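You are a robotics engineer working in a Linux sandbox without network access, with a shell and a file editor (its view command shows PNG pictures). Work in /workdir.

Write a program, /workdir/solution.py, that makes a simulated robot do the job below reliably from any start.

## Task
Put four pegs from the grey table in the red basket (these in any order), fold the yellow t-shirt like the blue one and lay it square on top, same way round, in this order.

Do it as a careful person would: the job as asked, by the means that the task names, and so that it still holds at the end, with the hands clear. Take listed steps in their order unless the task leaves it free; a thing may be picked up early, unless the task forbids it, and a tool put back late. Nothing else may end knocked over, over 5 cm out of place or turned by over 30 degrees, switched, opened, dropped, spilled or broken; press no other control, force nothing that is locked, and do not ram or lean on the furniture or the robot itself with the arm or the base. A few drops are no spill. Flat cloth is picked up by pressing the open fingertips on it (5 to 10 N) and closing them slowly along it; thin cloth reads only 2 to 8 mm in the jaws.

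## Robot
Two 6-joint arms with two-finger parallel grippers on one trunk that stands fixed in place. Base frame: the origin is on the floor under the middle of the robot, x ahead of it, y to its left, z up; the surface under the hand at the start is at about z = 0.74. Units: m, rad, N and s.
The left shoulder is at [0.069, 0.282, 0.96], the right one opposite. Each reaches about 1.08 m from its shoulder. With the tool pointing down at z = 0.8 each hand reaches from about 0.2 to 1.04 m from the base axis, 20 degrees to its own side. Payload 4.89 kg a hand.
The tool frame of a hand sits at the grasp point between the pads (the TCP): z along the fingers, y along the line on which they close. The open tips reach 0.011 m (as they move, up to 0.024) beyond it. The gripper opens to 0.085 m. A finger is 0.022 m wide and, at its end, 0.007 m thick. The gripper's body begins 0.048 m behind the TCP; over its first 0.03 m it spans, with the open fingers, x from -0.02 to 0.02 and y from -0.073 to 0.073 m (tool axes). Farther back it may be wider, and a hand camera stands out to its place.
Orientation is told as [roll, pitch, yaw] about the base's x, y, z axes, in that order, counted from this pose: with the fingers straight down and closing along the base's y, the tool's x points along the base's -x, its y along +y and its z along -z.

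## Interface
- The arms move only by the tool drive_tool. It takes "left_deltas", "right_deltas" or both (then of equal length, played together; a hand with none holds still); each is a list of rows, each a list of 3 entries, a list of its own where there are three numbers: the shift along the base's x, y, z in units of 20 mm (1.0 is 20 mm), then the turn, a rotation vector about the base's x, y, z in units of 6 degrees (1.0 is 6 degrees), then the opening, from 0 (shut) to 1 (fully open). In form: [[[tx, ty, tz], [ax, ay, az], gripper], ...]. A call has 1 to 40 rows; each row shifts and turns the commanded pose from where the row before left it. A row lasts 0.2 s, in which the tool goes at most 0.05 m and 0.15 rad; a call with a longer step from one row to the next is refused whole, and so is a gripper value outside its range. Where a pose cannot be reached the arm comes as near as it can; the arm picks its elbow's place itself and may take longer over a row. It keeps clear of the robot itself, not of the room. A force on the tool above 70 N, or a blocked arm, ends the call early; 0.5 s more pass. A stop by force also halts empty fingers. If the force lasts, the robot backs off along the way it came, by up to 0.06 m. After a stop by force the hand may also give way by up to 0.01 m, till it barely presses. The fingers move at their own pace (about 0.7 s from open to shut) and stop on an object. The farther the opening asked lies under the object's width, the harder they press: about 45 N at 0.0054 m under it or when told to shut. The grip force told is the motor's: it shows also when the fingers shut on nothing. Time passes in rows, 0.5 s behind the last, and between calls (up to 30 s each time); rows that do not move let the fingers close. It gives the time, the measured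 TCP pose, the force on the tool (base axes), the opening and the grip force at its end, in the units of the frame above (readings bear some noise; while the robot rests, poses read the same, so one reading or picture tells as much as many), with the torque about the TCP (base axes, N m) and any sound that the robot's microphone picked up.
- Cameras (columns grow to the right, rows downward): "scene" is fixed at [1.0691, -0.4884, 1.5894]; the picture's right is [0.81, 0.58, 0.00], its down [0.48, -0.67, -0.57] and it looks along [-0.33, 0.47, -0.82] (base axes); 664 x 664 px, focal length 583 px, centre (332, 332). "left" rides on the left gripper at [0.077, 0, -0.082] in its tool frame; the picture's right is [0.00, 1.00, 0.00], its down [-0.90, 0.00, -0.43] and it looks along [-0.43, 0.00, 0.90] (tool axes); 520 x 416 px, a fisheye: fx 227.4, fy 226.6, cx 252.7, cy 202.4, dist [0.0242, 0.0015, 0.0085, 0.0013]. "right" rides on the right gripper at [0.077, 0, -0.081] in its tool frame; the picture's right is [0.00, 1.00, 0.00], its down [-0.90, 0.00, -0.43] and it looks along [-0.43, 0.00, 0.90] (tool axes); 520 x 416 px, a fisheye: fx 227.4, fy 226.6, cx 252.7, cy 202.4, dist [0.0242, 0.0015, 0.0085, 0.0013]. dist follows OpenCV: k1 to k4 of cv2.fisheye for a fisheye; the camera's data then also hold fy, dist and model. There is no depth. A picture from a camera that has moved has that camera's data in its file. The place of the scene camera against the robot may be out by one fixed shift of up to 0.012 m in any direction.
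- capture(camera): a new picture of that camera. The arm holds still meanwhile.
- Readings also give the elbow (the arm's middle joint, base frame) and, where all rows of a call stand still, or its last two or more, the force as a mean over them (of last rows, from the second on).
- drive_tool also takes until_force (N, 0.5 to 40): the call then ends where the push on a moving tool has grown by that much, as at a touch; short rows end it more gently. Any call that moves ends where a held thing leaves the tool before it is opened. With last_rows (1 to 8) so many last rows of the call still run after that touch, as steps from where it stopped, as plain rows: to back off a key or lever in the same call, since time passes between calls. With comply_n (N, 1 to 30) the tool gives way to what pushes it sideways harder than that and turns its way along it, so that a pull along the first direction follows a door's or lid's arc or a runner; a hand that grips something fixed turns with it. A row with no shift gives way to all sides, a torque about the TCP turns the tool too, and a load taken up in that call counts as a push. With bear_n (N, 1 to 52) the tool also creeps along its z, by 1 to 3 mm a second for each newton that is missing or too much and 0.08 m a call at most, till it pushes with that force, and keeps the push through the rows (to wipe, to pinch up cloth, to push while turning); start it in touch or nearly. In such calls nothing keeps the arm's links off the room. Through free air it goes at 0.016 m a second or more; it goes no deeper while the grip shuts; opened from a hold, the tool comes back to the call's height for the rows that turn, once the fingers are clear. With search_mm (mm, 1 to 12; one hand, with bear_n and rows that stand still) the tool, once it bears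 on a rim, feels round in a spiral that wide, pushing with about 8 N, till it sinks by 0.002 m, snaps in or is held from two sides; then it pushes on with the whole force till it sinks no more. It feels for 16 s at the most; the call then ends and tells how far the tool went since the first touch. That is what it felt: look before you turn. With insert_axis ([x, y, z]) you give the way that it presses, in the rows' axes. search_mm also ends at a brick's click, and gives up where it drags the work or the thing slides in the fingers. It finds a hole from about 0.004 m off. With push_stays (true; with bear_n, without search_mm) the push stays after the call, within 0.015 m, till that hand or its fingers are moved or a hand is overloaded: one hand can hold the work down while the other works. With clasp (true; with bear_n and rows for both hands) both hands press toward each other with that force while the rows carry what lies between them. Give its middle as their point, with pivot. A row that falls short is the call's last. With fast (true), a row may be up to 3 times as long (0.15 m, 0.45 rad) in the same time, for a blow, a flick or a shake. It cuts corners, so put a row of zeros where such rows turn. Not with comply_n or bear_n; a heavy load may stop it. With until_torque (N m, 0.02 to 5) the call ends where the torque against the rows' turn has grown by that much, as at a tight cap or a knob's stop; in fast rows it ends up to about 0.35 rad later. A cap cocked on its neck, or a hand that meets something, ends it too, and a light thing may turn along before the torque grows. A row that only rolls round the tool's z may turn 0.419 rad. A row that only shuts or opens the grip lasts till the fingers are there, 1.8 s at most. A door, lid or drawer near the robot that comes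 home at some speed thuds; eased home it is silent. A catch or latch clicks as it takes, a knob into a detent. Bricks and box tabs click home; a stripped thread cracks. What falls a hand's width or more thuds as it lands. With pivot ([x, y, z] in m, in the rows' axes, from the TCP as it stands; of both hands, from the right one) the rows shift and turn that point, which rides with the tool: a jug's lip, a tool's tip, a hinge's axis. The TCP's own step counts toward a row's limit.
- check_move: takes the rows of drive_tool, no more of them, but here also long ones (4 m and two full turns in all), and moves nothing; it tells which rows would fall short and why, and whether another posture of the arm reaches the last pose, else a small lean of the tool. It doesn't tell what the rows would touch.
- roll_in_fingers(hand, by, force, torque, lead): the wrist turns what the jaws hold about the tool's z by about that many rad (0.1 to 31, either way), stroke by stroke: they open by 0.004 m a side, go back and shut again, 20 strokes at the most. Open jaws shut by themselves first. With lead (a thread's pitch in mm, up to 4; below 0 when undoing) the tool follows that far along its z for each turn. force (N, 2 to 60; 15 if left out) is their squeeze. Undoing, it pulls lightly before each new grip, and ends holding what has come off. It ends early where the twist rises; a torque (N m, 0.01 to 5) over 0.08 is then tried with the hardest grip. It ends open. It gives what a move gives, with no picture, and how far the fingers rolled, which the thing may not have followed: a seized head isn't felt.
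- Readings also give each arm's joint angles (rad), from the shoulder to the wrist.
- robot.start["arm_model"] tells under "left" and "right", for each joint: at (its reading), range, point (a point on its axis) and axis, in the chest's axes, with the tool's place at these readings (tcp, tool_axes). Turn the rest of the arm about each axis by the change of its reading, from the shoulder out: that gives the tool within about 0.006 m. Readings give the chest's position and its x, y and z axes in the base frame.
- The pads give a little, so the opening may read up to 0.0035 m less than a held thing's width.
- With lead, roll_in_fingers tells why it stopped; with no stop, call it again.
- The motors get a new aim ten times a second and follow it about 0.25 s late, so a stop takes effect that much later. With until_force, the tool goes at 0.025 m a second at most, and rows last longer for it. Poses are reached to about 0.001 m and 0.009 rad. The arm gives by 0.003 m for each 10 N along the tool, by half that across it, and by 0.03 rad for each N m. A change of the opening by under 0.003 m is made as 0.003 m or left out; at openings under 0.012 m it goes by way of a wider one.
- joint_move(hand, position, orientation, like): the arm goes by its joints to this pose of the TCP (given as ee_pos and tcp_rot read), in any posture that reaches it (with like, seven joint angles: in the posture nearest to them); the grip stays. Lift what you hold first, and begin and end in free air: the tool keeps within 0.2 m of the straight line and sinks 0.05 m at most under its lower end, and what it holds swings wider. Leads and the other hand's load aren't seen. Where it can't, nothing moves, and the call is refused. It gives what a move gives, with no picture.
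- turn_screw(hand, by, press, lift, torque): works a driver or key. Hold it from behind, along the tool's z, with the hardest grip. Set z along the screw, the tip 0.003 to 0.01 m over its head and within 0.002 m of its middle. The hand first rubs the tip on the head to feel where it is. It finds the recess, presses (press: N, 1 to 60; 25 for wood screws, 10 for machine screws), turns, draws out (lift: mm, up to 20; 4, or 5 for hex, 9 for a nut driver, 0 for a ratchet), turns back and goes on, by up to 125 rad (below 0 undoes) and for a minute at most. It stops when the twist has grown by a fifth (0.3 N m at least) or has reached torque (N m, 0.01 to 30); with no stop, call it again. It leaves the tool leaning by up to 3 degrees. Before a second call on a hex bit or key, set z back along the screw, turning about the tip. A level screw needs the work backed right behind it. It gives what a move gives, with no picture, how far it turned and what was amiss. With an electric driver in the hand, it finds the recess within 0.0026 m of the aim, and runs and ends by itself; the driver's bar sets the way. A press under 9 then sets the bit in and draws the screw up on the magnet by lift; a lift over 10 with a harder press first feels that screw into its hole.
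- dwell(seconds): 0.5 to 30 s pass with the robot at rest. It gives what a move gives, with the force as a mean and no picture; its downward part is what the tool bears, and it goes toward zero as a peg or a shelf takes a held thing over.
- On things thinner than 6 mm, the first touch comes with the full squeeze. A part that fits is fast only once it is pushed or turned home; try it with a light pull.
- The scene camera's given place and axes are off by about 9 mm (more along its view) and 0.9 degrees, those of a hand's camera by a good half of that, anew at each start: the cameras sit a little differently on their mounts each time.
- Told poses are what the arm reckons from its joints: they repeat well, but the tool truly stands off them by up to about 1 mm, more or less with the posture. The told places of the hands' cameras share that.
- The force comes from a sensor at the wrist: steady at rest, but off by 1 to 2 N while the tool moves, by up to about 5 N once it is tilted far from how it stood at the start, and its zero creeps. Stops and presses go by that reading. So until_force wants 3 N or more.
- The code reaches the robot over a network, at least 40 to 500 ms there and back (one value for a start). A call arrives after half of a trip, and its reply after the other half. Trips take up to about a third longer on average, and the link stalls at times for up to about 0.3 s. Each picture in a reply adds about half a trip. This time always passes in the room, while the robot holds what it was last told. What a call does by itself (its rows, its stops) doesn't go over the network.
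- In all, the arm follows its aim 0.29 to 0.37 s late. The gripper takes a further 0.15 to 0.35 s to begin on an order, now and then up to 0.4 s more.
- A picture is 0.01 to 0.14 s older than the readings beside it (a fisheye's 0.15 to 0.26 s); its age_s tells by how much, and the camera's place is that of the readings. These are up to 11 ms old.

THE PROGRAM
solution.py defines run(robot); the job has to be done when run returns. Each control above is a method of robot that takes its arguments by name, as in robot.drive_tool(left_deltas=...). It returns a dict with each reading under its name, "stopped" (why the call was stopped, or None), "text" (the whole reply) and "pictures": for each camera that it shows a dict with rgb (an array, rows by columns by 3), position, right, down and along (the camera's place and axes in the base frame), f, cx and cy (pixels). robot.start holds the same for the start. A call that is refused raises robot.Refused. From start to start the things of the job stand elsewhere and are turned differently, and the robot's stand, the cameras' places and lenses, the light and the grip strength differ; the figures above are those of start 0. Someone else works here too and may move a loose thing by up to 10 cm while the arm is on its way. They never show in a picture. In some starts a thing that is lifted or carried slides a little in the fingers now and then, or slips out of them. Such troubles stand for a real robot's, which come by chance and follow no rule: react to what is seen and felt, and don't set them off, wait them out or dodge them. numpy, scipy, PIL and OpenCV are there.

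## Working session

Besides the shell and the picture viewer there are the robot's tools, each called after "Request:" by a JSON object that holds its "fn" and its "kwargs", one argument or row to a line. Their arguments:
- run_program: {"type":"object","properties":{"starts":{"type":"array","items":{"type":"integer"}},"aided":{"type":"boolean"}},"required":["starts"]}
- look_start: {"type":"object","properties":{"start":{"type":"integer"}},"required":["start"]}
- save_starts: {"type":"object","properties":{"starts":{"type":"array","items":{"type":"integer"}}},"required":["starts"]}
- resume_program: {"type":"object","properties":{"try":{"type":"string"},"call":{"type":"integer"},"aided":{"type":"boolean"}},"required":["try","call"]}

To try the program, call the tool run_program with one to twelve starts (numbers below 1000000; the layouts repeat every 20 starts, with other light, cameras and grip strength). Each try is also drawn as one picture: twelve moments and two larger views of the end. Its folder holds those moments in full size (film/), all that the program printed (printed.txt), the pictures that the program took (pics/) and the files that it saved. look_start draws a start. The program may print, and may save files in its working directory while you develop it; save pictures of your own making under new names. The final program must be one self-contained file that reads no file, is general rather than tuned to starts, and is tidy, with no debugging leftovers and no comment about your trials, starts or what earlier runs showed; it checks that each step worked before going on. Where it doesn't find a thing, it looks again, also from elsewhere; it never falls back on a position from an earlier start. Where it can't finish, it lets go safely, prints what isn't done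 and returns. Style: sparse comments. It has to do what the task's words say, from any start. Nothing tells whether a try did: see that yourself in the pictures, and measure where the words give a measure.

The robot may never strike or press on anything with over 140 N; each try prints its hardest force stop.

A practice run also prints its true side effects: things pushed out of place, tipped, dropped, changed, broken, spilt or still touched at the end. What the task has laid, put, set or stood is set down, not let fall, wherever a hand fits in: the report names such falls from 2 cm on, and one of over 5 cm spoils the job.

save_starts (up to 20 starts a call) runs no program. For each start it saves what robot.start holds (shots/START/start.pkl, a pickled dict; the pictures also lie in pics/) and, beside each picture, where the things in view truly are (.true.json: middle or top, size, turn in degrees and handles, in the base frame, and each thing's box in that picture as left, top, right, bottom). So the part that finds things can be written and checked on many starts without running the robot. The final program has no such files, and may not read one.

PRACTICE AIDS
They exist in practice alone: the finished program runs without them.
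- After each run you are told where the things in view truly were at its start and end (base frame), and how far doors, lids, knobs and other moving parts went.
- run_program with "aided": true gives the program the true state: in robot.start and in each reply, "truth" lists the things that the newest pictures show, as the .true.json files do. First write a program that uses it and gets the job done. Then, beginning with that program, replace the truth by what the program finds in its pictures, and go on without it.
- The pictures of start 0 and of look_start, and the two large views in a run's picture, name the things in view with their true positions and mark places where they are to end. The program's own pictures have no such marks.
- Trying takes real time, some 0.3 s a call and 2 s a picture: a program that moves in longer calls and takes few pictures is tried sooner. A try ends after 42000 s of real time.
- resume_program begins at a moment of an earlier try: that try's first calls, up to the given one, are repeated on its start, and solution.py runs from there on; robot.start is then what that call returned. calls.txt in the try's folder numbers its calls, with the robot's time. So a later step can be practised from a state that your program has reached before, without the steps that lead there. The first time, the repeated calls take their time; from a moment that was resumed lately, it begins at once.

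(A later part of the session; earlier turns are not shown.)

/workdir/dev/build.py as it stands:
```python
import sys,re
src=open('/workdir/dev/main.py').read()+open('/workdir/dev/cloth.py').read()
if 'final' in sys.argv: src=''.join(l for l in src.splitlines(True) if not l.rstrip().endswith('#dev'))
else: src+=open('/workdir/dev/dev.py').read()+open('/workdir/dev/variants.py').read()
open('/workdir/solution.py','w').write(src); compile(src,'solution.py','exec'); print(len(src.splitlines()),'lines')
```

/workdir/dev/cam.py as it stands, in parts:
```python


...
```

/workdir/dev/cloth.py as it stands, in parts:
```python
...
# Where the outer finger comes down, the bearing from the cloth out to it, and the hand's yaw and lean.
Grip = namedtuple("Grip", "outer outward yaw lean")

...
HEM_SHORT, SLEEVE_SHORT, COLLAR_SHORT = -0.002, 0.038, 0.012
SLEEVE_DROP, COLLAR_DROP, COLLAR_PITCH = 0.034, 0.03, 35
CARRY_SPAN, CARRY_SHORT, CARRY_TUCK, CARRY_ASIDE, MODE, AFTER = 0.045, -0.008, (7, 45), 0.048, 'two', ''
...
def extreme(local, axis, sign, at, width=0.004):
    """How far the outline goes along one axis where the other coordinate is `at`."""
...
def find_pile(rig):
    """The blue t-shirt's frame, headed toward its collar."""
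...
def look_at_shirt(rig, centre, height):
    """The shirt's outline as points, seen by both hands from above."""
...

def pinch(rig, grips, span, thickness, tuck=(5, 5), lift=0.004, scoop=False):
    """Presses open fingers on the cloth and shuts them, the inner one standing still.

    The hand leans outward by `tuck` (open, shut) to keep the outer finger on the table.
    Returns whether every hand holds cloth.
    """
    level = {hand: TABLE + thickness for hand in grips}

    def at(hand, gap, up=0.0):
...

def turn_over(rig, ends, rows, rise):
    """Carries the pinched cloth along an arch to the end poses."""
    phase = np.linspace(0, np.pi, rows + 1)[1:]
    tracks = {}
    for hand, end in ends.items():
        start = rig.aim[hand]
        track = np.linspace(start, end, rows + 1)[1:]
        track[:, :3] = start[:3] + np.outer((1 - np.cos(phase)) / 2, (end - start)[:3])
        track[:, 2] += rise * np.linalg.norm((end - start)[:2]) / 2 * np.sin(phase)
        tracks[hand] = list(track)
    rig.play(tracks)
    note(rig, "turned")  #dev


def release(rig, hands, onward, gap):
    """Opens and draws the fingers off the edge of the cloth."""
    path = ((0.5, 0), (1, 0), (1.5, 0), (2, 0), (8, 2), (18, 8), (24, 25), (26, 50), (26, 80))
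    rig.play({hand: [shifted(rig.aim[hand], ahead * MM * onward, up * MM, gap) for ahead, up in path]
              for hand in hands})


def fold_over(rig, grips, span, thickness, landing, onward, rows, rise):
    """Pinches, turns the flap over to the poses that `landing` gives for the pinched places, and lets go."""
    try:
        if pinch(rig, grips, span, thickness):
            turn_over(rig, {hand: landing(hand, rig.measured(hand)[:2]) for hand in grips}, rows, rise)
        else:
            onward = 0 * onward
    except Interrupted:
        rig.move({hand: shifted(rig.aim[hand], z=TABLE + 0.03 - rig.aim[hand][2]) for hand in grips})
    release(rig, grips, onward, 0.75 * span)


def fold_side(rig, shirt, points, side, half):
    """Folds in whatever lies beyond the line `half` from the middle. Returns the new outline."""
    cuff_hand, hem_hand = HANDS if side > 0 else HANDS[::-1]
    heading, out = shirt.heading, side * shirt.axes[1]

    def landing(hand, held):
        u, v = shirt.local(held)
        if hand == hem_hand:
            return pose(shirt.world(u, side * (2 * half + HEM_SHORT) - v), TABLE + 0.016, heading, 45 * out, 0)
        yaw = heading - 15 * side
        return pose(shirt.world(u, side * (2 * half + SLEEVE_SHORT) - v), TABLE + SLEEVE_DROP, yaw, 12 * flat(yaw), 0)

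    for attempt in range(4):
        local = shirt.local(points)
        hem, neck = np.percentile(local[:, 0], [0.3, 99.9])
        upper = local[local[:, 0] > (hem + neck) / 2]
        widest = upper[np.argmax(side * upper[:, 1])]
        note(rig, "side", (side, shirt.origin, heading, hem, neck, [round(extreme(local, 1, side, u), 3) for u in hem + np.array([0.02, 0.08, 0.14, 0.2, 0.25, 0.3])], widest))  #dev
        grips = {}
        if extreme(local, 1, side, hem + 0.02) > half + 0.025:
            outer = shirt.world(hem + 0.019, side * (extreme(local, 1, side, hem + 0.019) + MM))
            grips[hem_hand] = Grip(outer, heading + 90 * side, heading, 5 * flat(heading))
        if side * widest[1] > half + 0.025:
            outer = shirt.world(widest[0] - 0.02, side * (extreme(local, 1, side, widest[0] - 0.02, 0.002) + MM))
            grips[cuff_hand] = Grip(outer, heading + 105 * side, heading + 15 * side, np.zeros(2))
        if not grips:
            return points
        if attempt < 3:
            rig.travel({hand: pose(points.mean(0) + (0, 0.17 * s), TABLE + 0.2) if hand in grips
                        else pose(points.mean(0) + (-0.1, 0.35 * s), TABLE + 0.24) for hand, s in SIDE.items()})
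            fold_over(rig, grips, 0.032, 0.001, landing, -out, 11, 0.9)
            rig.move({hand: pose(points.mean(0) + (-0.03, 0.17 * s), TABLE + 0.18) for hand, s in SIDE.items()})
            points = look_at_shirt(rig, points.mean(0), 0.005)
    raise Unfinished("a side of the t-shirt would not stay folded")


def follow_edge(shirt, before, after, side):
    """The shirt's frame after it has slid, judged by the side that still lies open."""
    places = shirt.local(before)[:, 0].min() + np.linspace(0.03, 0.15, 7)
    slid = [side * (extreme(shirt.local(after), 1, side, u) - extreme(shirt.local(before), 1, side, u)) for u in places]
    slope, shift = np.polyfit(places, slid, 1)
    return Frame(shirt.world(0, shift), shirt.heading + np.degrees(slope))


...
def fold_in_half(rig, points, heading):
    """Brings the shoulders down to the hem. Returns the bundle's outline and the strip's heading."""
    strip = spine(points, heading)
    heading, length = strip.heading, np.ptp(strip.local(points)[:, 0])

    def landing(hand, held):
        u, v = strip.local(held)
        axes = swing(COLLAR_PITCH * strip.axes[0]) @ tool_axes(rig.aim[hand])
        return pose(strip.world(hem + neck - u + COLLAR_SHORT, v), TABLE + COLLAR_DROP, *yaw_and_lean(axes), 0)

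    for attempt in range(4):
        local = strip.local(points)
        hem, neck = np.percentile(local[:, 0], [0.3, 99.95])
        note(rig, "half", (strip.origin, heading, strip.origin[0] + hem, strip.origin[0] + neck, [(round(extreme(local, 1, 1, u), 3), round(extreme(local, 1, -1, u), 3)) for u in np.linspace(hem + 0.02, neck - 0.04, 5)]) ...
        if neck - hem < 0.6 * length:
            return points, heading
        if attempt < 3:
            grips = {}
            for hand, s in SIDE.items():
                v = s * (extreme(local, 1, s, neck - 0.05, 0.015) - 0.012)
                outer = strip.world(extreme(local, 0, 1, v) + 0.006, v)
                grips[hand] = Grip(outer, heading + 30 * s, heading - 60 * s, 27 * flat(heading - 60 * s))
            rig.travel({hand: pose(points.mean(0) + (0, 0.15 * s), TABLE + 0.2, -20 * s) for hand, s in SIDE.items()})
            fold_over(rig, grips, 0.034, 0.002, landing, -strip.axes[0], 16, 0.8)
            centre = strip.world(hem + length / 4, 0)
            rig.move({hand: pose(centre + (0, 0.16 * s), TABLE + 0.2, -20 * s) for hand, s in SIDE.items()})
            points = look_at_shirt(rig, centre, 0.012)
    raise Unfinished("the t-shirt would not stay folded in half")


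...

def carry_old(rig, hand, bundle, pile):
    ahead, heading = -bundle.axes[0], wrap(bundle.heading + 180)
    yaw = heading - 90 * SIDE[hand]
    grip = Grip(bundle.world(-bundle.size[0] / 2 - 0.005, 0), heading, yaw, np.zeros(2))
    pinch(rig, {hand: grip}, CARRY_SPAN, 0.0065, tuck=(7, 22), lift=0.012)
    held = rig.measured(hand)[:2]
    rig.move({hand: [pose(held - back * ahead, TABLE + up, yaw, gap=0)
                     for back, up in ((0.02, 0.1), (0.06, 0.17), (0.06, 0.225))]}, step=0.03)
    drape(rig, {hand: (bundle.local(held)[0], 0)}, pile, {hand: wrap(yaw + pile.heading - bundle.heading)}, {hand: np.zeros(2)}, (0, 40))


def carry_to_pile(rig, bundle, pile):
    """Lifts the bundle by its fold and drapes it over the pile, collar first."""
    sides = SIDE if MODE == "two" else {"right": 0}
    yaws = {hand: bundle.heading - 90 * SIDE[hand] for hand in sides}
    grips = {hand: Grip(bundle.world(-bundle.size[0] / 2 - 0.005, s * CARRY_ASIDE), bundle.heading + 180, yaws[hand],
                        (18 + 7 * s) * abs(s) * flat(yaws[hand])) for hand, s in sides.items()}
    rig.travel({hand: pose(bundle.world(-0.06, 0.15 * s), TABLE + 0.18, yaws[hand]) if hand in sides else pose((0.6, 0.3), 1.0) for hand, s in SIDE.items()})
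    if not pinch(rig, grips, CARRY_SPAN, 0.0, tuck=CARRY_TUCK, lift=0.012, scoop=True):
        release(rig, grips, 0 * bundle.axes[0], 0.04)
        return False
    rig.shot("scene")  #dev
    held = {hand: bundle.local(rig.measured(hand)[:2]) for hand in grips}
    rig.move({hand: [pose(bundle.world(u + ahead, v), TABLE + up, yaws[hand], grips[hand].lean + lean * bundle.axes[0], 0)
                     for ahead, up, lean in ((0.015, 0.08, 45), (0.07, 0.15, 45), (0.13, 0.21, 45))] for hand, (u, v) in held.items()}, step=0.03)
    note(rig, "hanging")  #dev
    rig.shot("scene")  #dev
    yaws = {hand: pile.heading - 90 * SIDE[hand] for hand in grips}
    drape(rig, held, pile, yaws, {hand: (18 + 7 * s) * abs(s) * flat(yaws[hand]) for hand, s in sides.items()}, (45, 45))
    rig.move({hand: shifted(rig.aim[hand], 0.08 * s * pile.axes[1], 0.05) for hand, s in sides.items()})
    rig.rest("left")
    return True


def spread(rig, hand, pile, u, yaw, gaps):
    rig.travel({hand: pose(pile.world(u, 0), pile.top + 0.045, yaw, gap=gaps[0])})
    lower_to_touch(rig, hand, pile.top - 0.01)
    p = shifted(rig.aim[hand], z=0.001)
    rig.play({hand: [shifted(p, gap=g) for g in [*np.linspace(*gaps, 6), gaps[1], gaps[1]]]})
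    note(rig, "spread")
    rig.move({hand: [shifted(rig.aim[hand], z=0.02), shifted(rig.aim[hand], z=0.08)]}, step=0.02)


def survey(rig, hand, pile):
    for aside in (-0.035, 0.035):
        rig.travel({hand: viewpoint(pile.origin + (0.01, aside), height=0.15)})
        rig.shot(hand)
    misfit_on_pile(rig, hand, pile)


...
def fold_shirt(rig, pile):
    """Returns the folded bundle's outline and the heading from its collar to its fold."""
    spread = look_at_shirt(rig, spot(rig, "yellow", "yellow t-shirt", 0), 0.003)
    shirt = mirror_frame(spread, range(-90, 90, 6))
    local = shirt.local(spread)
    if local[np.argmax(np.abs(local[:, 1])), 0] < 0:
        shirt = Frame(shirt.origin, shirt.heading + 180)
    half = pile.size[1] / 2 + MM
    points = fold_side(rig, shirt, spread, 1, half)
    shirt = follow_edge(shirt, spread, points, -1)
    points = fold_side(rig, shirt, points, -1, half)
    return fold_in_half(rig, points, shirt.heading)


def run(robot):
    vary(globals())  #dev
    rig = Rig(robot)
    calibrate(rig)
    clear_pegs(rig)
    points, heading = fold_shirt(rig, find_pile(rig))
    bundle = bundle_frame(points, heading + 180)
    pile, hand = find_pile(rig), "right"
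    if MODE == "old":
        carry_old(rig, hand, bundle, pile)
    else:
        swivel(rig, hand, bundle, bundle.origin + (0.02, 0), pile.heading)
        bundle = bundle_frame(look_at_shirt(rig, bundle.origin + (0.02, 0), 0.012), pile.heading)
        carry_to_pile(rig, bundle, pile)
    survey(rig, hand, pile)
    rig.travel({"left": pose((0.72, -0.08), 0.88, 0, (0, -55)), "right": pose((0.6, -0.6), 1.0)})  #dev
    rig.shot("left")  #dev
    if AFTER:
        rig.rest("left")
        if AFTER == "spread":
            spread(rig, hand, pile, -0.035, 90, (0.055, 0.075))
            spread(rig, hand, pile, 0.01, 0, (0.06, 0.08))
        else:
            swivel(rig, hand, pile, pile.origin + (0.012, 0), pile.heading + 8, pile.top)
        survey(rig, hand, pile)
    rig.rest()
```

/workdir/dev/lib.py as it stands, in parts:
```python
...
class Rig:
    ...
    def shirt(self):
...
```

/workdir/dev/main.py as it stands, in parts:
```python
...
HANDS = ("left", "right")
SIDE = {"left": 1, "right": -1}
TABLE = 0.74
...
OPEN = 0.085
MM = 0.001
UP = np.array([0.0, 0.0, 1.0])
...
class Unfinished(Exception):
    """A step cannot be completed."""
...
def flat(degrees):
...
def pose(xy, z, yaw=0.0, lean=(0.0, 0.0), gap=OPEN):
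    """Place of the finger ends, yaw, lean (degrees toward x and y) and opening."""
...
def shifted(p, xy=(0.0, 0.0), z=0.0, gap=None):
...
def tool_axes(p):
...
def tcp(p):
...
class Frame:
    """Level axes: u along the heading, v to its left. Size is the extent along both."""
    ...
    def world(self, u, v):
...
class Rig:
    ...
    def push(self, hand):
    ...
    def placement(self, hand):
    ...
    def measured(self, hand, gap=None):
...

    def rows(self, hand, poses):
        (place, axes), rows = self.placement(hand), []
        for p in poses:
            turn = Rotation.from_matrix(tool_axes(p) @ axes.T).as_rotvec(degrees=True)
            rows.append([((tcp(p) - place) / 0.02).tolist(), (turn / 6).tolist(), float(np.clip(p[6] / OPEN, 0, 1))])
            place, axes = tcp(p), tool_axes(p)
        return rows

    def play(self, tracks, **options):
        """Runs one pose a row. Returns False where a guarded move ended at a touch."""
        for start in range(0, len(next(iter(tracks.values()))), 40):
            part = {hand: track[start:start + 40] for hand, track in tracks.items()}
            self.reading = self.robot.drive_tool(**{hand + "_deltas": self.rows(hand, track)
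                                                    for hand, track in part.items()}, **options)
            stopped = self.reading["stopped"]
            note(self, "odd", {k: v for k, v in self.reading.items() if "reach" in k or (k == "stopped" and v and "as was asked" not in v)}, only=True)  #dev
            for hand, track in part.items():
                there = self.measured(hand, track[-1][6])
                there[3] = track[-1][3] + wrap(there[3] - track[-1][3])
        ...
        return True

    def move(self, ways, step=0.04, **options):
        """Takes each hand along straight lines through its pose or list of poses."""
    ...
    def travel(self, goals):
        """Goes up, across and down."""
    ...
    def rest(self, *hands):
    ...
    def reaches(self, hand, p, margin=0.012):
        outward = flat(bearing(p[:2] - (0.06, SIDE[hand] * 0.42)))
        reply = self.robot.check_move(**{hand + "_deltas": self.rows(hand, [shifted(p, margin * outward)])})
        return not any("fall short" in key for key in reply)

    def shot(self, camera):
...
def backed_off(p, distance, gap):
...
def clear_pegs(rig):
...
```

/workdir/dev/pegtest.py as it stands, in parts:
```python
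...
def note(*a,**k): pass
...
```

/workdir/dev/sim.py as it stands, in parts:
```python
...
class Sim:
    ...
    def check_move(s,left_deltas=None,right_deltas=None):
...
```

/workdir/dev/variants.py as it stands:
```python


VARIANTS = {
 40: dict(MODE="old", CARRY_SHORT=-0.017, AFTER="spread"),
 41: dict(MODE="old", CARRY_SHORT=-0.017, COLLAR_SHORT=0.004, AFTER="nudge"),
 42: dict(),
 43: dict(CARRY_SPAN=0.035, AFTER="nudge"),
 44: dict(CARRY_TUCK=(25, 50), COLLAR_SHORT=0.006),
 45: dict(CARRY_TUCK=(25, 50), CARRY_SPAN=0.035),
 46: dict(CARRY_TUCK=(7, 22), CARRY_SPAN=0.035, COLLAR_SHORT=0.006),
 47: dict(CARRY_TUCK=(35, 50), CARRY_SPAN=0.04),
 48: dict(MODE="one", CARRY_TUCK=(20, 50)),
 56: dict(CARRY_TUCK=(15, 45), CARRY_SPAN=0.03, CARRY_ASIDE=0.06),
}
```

View /workdir/pics/a.png

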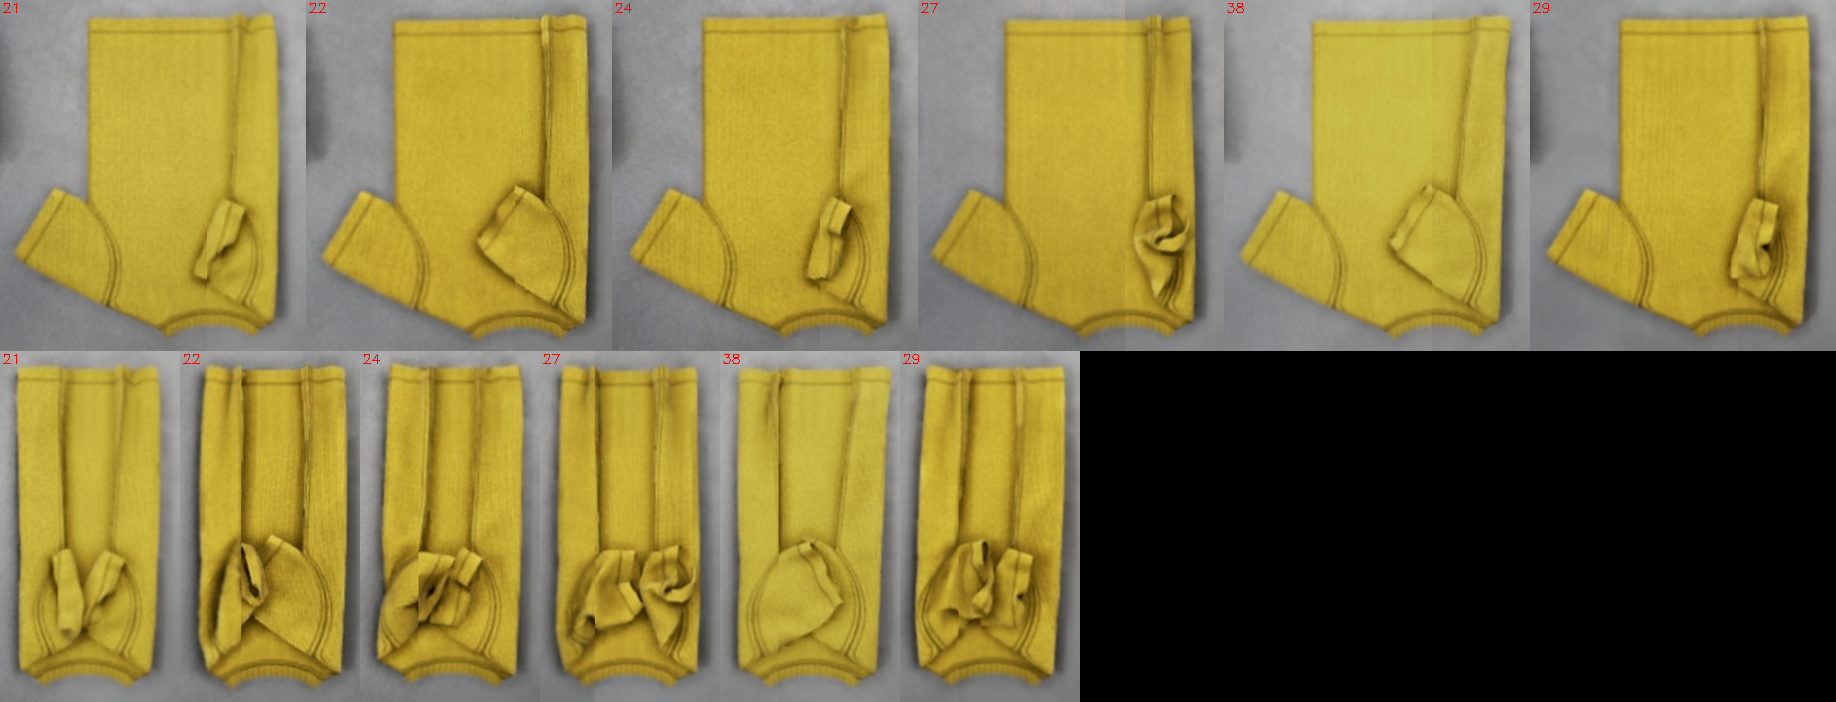

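```bash
cd /workdir && cp dev/cloth.py dev/cloth_010.py && python3 - <<'E'
s=open('dev/cloth.py').read()
s=s.replace('''Grip = namedtuple("Grip", "outer outward yaw lean")''','''Grip = namedtuple("Grip", "outer outward yaw lean span tuck thickness")''')
s=s.replace("SLEEVE_DROP, COLLAR_DROP, COLLAR_PITCH = 0.034, 0.03, 35","SLEEVE_DROP, COLLAR_DROP, COLLAR_PITCH = 0.016, 0.03, 35\nCUFF_SPAN, CUFF_TUCK, CUFF_IN, CUFF_OUT, CUFF_ROLL, CUFF_DRAW, STOP = 0.028, (8, 22), 0.025, 0.003, 45, 1.4, ''")
old=s[s.index('def pinch('):s.index('def turn_over')]
s=s.replace(old,'''def pinch(rig, grips, lift=0.004):
    """Presses open fingers on the cloth and shuts them, the inner one standing still.

    The hand leans outward by the grip's tuck (open, shut) to keep the outer finger on the table.
    Returns whether every hand holds cloth.
    """
    level = dict.fromkeys(grips, TABLE)

    def at(hand, opening, up=0.0):
        grip, out = grips[hand], flat(grips[hand].outward)
        gap, tuck = opening * grip.span, np.interp(opening, (1, 0), grip.tuck)
        up += (max(gap, 0.006) + 0.007) * np.sin(np.radians(tuck)) if grip.thickness is None else grip.thickness
        p = pose(grip.outer - grip.span * np.cos(np.radians(grip.tuck[0])) * out, level[hand] + up,
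                 grip.yaw, grip.lean - tuck * out, gap)
        axes = tool_axes(p)
        p[:3] += axes[:, 1] * np.sign(axes[:2, 1] @ out) * max(gap, 0.004) / 2 + UP * 0.011 * abs(axes[2, 0])
        return p

    if not all(rig.reaches(hand, at(hand, 1), margin=0) for hand in grips):
        raise Unfinished("the t-shirt is out of reach")
    rig.travel({hand: backed_off(at(hand, 1, 0.02), 0.04, grip.span) for hand, grip in grips.items()})
    idle = {hand: rig.push(hand) for hand in grips}
    rig.play({hand: [at(hand, 1, up) for up in (0.028, 0.014, 0.006, 0.002, 0, 0)] for hand in grips})
    for _ in range(6):
        missing = {hand: 7 - (rig.push(hand) - idle[hand]) for hand in grips}
        note(rig, "press", {hand: round(level[hand] - TABLE, 4) for hand in grips})  #dev
        if all(abs(force) < 2.5 for force in missing.values()):
            break
        for hand in grips:
            level[hand] -= np.clip(missing[hand] * 0.0003, -0.004, 0.004)
        rig.play({hand: [at(hand, 1)] for hand in grips})
    openings = np.linspace(1, 0, int(max(grip.span for grip in grips.values()) / 0.005) + 1)[1:]
    rig.play({hand: [*(at(hand, opening) for opening in openings), at(hand, 0), at(hand, 0, 0.002), at(hand, 0, lift)]
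              for hand in grips})
    note(rig, "pinched", {hand: rig.reading[hand + "_grasp_force"] for hand in grips})  #dev
    return all(rig.gap(hand) > 0.0012 for hand in grips)


''')
s=s.replace('def release(rig, hands, onward, gap):','def release(rig, hands, onward, gap):')
s=s.replace("def fold_over(rig, grips, span, thickness, landing, onward, rows, rise):","def fold_over(rig, grips, landing, onward, rows, rise):")
s=s.replace("if pinch(rig, grips, span, thickness):","if pinch(rig, grips):").replace("release(rig, grips, onward, 0.75 * span)","release(rig, grips, onward, 0.025)")
old=s[s.index('def fold_side'):s.index('def follow_edge')]
s=s.replace(old,'''def fold_side(rig, shirt, points, side, half):
    """Folds in whatever lies beyond the line `half` from the middle. Returns the new outline."""
    cuff_hand, hem_hand = HANDS if side > 0 else HANDS[::-1]
    heading, out = shirt.heading, side * shirt.axes[1]
    local = shirt.local(points)
    hem, neck = np.percentile(local[:, 0], [0.3, 99.9])
    upper = local[local[:, 0] > (hem + neck) / 2]
    corner = upper[np.argmax(side * upper[:, 1]), 0]
    places = corner - np.linspace(0.012, 0.05, 6)
    cuff = np.polyfit(places, [extreme(local, 1, side, u, 0.001) for u in places], 1)
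    slant = side * np.degrees(np.arctan(cuff[0]))
    note(rig, "side", (side, shirt.origin, heading, hem, neck, corner, slant))  #dev
    outer = shirt.world(hem + 0.019, side * (extreme(local, 1, side, hem + 0.019) + MM))
    grips = {hem_hand: Grip(outer, heading + 90 * side, heading, 5 * flat(heading), 0.032, (5, 5), 0.001)}
    outer = shirt.world(corner - CUFF_IN, side * (np.polyval(cuff, corner - CUFF_IN) + CUFF_OUT))
    grips[cuff_hand] = Grip(outer, heading + 90 * side + slant, heading + slant, np.zeros(2), CUFF_SPAN, CUFF_TUCK, None)
    rig.travel({hand: pose(points.mean(0) + (0, 0.17 * s), TABLE + 0.2) for hand, s in SIDE.items()})
    pinch(rig, grips)

    def mirrored(hand, short):
        u, v = shirt.local(rig.measured(hand)[:2])
        return shirt.world(u, side * (2 * half + short) - v)

    yaw = heading - slant
    back = flat(yaw + 90 * side)
    last = pose(mirrored(cuff_hand, SLEEVE_SHORT), TABLE + SLEEVE_DROP, yaw, 14 * flat(yaw) + CUFF_ROLL * back, 0)
    turn_over(rig, {hem_hand: pose(mirrored(hem_hand, HEM_SHORT), TABLE + 0.016, heading, 45 * out, 0),
                    cuff_hand: pose(last[:2] + 0.012 * out, TABLE + 0.045, yaw, 14 * flat(yaw), 0)}, 11, 0.8)
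    release(rig, [hem_hand], -out, 0.024)
    rig.move({hem_hand: pose(points.mean(0) + (-0.15, -0.33 * side), TABLE + 0.2)})
    rig.move({cuff_hand: last}, step=0.01)
    note(rig, "cuff down")  #dev
    release(rig, [cuff_hand], -CUFF_DRAW * back, 0.028)
    rig.move({cuff_hand: pose(points.mean(0) + (-0.03, 0.17 * side), TABLE + 0.18)})
    points = look_at_shirt(rig, points.mean(0), 0.005)
    note(rig, "WIDTH", [round(extreme(shirt.local(points), 1, side, u), 3) for u in hem + np.array([0.02, 0.08, 0.14, 0.2, 0.25, 0.3])])  #dev
    return points


''')
s=s.replace("27 * flat(heading - 60 * s))","27 * flat(heading - 60 * s), 0.034, (5, 5), 0.002)").replace("fold_over(rig, grips, 0.034, 0.002, landing,","fold_over(rig, grips, landing,")
s=s.replace("(18 + 7 * s) * abs(s) * flat(yaws[hand])) for hand, s in sides.items()}","(18 + 7 * s) * abs(s) * flat(yaws[hand]), CARRY_SPAN, CARRY_TUCK, None) for hand, s in sides.items()}")
s=s.replace("pinch(rig, grips, CARRY_SPAN, 0.0, tuck=CARRY_TUCK, lift=0.012, scoop=True)","pinch(rig, grips, lift=0.012)")
s=s.replace(s[s.index('def carry_old'):s.index('def carry_to_pile')],'').replace(s[s.index('def spread'):s.index('def survey')],'')
s=s.replace('''    return fold_in_half(rig, points, shirt.heading)
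''','''    if STOP == "sides": return None, None  #dev
    return fold_in_half(rig, points, shirt.heading)
''')
s=s.replace('''    clear_pegs(rig)
    points, heading = fold_shirt(rig, find_pile(rig))
''','''    if not STOP: clear_pegs(rig)
    points, heading = fold_shirt(rig, Frame((0, 0), 0, (0.164, 0.154)) if STOP else find_pile(rig))
    if STOP == "sides": return rig.rest(), rig.shot("scene")  #dev
''')
open('dev/cloth.py','w').write(s)
open('dev/variants.py','w').write('''

STOP = "sides"
SLEEVE_SHORT = 0.01
VARIANTS = {
 60: dict(),
 61: dict(CUFF_SPAN=0.021),
 63: dict(CUFF_IN=0.036),
 64: dict(CUFF_TUCK=(12, 35)),
 66: dict(CUFF_ROLL=0, SLEEVE_SHORT=0.022),
 68: dict(CUFF_ROLL=0, SLEEVE_SHORT=0.022, CUFF_SPAN=0.021),
 70: dict(CUFF_SPAN=0.036, CUFF_DRAW=1.7),
 71: dict(CUFF_ROLL=30, SLEEVE_SHORT=0.02, CUFF_TUCK=(12, 12), CUFF_OUT=0.005),
}
''')
E
python3 dev/build.py && for v in 60 66; do echo == $v; python3 dev/sim.py $((v%20)) variant=$v 2>&1| grep -v "grab\|peg left\|^{" | cut -c1-200; grep "side\|WIDTH" /tmp/start$v/log.txt | cut -c1-130; done
```

```text
977 lines
== 60
Traceback (most recent call last):
  File "/workdir/dev/sim.py", line 104, in <module>
    os.makedirs(d:='/tmp/start'+OPT.get('variant','x'),exist_ok=True); os.chdir(d); ns={}; exec(compile(open('/workdir/solution.py').read(),'solution.py','exec'),ns); m=Sim(int(sys.argv[1])); ns['run'
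                                                                                                                                                                                                ~~~~~~~~
  File "solution.py", line 914, in run
    points, heading = fold_shirt(rig, Frame((0, 0), 0, (0.164, 0.154)) if STOP else find_pile(rig))
                      ~~~~~~~~~~^^^^^^^^^^^^^^^^^^^^^^^^^^^^^^^^^^^^^^^^^^^^^^^^^^^^^^^^^^^^^^^^^^^
  File "solution.py", line 902, in fold_shirt
    points = fold_side(rig, shirt, spread, 1, half)
  File "solution.py", line 747, in fold_side
    pinch(rig, grips)
    ~~~~~^^^^^^^^^^^^
  File "solution.py", line 691, in pinch
    rig.play({hand: [*(at(hand, opening) for opening in openings), at(hand, 0), at(hand, 0, 0.002), at(hand, 0, lift)]
    ~~~~~~~~^^^^^^^^^^^^^^^^^^^^^^^^^^^^^^^^^^^^^^^^^^^^^^^^^^^^^^^^^^^^^^^^^^^^^^^^^^^^^^^^^^^^^^^^^^^^^^^^^^^^^^^^^^
  File "solution.py", line 253, in play
    self.reading = self.robot.drive_tool(**{hand + "_deltas": self.rows(hand, track)
                   ~~~~~~~~~~~~~~~~~~~~~^^^^^^^^^^^^^^^^^^^^^^^^^^^^^^^^^^^^^^^^^^^^
  File "/workdir/dev/sim.py", line 39, in drive_tool
    assert np.linalg.norm(t)<=.05 and np.linalg.norm(w)<=.15 and 0<=g<=1,(t,w,g)
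           ^^^^^^^^^^^^^^^^^^^^^^^^^^^^^^^^^^^^^^^^^^^^^^^^^^^^^^^^^^^^^
AssertionError: (array([ 0.00289736, -0.00506287, -0.00095088]), array([ 2.12074397e-01,  1.21365006e-01, -2.62815964e-17]), 0.0)
[ 2] side: (1, ([ 0.8038, -0.0501]), -0.0004, -0.1772, 0.1707, 0.0847, 29.7818) | 22.8 l[0.8115 0.1135 0.98 ] g0.0850 F0.0 r[ 0.81
== 66
Traceback (most recent call last):
  File "/workdir/dev/sim.py", line 104, in <module>
    os.makedirs(d:='/tmp/start'+OPT.get('variant','x'),exist_ok=True); os.chdir(d); ns={}; exec(compile(open('/workdir/solution.py').read(),'solution.py','exec'),ns); m=Sim(int(sys.argv[1])); ns['run'
                                                                                                                                                                                                ~~~~~~~~
  File "solution.py", line 914, in run
    points, heading = fold_shirt(rig, Frame((0, 0), 0, (0.164, 0.154)) if STOP else find_pile(rig))
                      ~~~~~~~~~~^^^^^^^^^^^^^^^^^^^^^^^^^^^^^^^^^^^^^^^^^^^^^^^^^^^^^^^^^^^^^^^^^^^
  File "solution.py", line 902, in fold_shirt
    points = fold_side(rig, shirt, spread, 1, half)
  File "solution.py", line 747, in fold_side
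    pinch(rig, grips)
    ~~~~~^^^^^^^^^^^^
  File "solution.py", line 691, in pinch
    rig.play({hand: [*(at(hand, opening) for opening in openings), at(hand, 0), at(hand, 0, 0.002), at(hand, 0, lift)]
    ~~~~~~~~^^^^^^^^^^^^^^^^^^^^^^^^^^^^^^^^^^^^^^^^^^^^^^^^^^^^^^^^^^^^^^^^^^^^^^^^^^^^^^^^^^^^^^^^^^^^^^^^^^^^^^^^^^
  File "solution.py", line 253, in play
    self.reading = self.robot.drive_tool(**{hand + "_deltas": self.rows(hand, track)
                   ~~~~~~~~~~~~~~~~~~~~~^^^^^^^^^^^^^^^^^^^^^^^^^^^^^^^^^^^^^^^^^^^^
  File "/workdir/dev/sim.py", line 39, in drive_tool
    assert np.linalg.norm(t)<=.05 and np.linalg.norm(w)<=.15 and 0<=g<=1,(t,w,g)
           ^^^^^^^^^^^^^^^^^^^^^^^^^^^^^^^^^^^^^^^^^^^^^^^^^^^^^^^^^^^^^
AssertionError: (array([ 0.00297651, -0.00501674, -0.00095088]), array([2.10142183e-01, 1.24680701e-01, 5.16871396e-17]), 0.0)
[ 2] side: (1, ([ 0.8038, -0.05 ]), 2.2085e-05, -0.1768, 0.1711, 0.0791, 30.6813) | 22.8 l[0.798 0.0845 0.98 ] g0.0850 F0.0 r[ 0.7
```

```bash
cd /workdir && python3 - <<'E'
s=open('dev/cloth.py').read()
s=s.replace("np.interp(opening, (1, 0), grip.tuck)","np.interp(opening, (0, 1), grip.tuck[::-1])")
open('dev/cloth.py','w').write(s)
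s=open('dev/main.py').read()
old=s[s.index('    def rows('):s.index('    def play(')]
s=s.replace(old,'''    def rows(self, hand, poses, most=(0.049, 8.4)):
        (place, axes), rows = self.placement(hand), []
        for p in poses:
            steps = tcp(p) - place, Rotation.from_matrix(tool_axes(p) @ axes.T).as_rotvec(degrees=True)
            if len(poses) > 1 and (np.linalg.norm(steps[0]) > most[0] or np.linalg.norm(steps[1]) > most[1]): note(self, "odd CLIPPED", steps)  #dev
            shift, turn = (step * limit / max(np.linalg.norm(step), limit) for step, limit in zip(steps, most))
            rows.append([(shift / 0.02).tolist(), (turn / 6).tolist(), float(np.clip(p[6] / OPEN, 0, 1))])
            place, axes = place + shift, Rotation.from_rotvec(turn, degrees=True).as_matrix() @ axes
        return rows

''')
s=s.replace('''        reply = self.robot.check_move(**{hand + "_deltas": self.rows(hand, [shifted(p, margin * outward)])})
''','''        rows = self.rows(hand, [shifted(p, margin * outward)], most=(2, 180))
        reply = self.robot.check_move(**{hand + "_deltas": rows})
''')
open('dev/main.py','w').write(s)
E
python3 dev/build.py && for v in 60 66 64; do echo == $v; python3 dev/sim.py $((v%20)) variant=$v 2>&1| grep -v "grab\|peg left\|^{" | tail -8| cut -c1-200; grep "WIDTH\|CLIP" /tmp/start$v/log.txt | cut -c1-130; done
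```

```text
980 lines
== 60
  cloth [(array([0.646, 0.057, 0.742]), array([ 0.646, -0.003,  0.756]))]
  cloth [(array([0.876, 0.133, 0.744]), array([ 0.876, -0.068,  0.756]))]
!! call 25 t=47.3 n=9 reach L0.817 R0.533 clear 0.054 ('w3', 'link') low 0.035 ('left', 'link') at [ 0.858 -0.099  0.836] [ 0.654 -0.38   0.94 ]
  cloth [(array([ 0.643, -0.158,  0.742]), array([ 0.643, -0.099,  0.756]))]
  cloth [(array([ 0.877, -0.235,  0.744]), array([ 0.876, -0.032,  0.756]))]
!! call 38 t=77.4 n=9 reach L0.557 R0.751 clear 0.017 ('link', 'w3') low 0.035 ('right', 'link') at [0.653 0.235 0.94 ] [ 0.858 -0.001  0.836]
clock 88.0 calls 44
[ 3] WIDTH: [0.067, 0.068, 0.068, 0.067, 0.067, 0.068] | 53.3 l[0.8038 0.0949 0.98 ] g0.0850 F0.0 r[ 0.8038 -0.1951 0.98 ] g0.0850
[ 3] WIDTH: [0.066, 0.066, 0.065, 0.067, 0.066, 0.066] | 83.4 l[0.8025 0.0504 0.98 ] g0.0850 F0.0 r[ 0.8025 -0.2396 0.98 ] g0.0850
== 66
  cloth [(array([0.646, 0.058, 0.742]), array([ 0.646, -0.004,  0.756]))]
  cloth [(array([0.871, 0.13 , 0.744]), array([ 0.871, -0.052,  0.756]))]
  cloth [(array([ 0.643, -0.158,  0.742]), array([ 0.643, -0.099,  0.756]))]
  cloth [(array([ 0.878, -0.235,  0.744]), array([ 0.877, -0.044,  0.756]))]
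clock 86.2 calls 44
[ 3] WIDTH: [0.068, 0.068, 0.068, 0.068, 0.068, 0.068] | 52.3 l[0.8038 0.095 0.98 ] g0.0850 F0.0 r[ 0.8038 -0.195 0.98 ] g0.0850 F
[ 3] WIDTH: [0.065, 0.066, 0.067, 0.066, 0.066, 0.065] | 81.6 l[0.8025 0.051 0.98 ] g0.0850 F0.0 r[ 0.8025 -0.239 0.98 ] g0.0850 F
== 64
  cloth [(array([0.646, 0.057, 0.742]), array([ 0.646, -0.004,  0.756]))]
!! call 24 t=44.8 n=7 reach L0.812 R0.533 clear 0.105 ('w3', 'link') low 0.035 ('left', 'link') at [ 0.877 -0.067  0.756] [ 0.654 -0.38   0.94 ]
  cloth [(array([0.877, 0.133, 0.746]), array([ 0.877, -0.068,  0.756]))]
!! call 25 t=47.3 n=9 reach L0.820 R0.533 clear 0.054 ('w3', 'link') low 0.035 ('left', 'link') at [ 0.859 -0.099  0.836] [ 0.654 -0.38   0.94 ]
  cloth [(array([ 0.642, -0.158,  0.742]), array([ 0.642, -0.098,  0.756]))]
  cloth [(array([ 0.873, -0.233,  0.746]), array([ 0.873, -0.036,  0.756]))]
!! call 38 t=77.4 n=9 reach L0.557 R0.752 clear 0.019 ('link', 'w3') low 0.035 ('right', 'link') at [0.652 0.235 0.94 ] [ 0.857 -0.005  0.836]
clock 88.0 calls 44
[ 2] WIDTH: [0.068, 0.068, 0.067, 0.067, 0.067, 0.067] | 53.3 l[0.8037 0.0949 0.98 ] g0.0850 F0.0 r[ 0.8037 -0.1951 0.98 ] g0.0850
[ 3] WIDTH: [0.066, 0.066, 0.066, 0.066, 0.066, 0.066] | 83.4 l[0.8025 0.0504 0.98 ] g0.0850 F0.0 r[ 0.8025 -0.2396 0.98 ] g0.0850
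```

```bash
cd /workdir && sed -i 's/14 \* flat(yaw)/19 * flat(yaw)/g; s/(-0.15, -0.33 \* side)/(-0.17, -0.37 * side)/' dev/cloth.py && python3 dev/build.py && for v in 60 61 63 64 66 68 70 71; do echo == $v; python3 dev/sim.py $((v%20)) variant=$v 2>&1| grep -v "grab\|peg left\|^{\|  cloth" | tail -8| cut -c1-200; grep "CLIP" /tmp/start$v/log.txt | cut -c1-130; done
```

```text
980 lines
== 60
clock 88.8 calls 44
== 61
clock 88.6 calls 44
== 63
clock 89.0 calls 44
== 64
clock 88.8 calls 44
== 66
clock 86.6 calls 44
== 68
clock 87.2 calls 44
== 70
clock 89.39999999999999 calls 44
== 71
clock 87.6 calls 44
```

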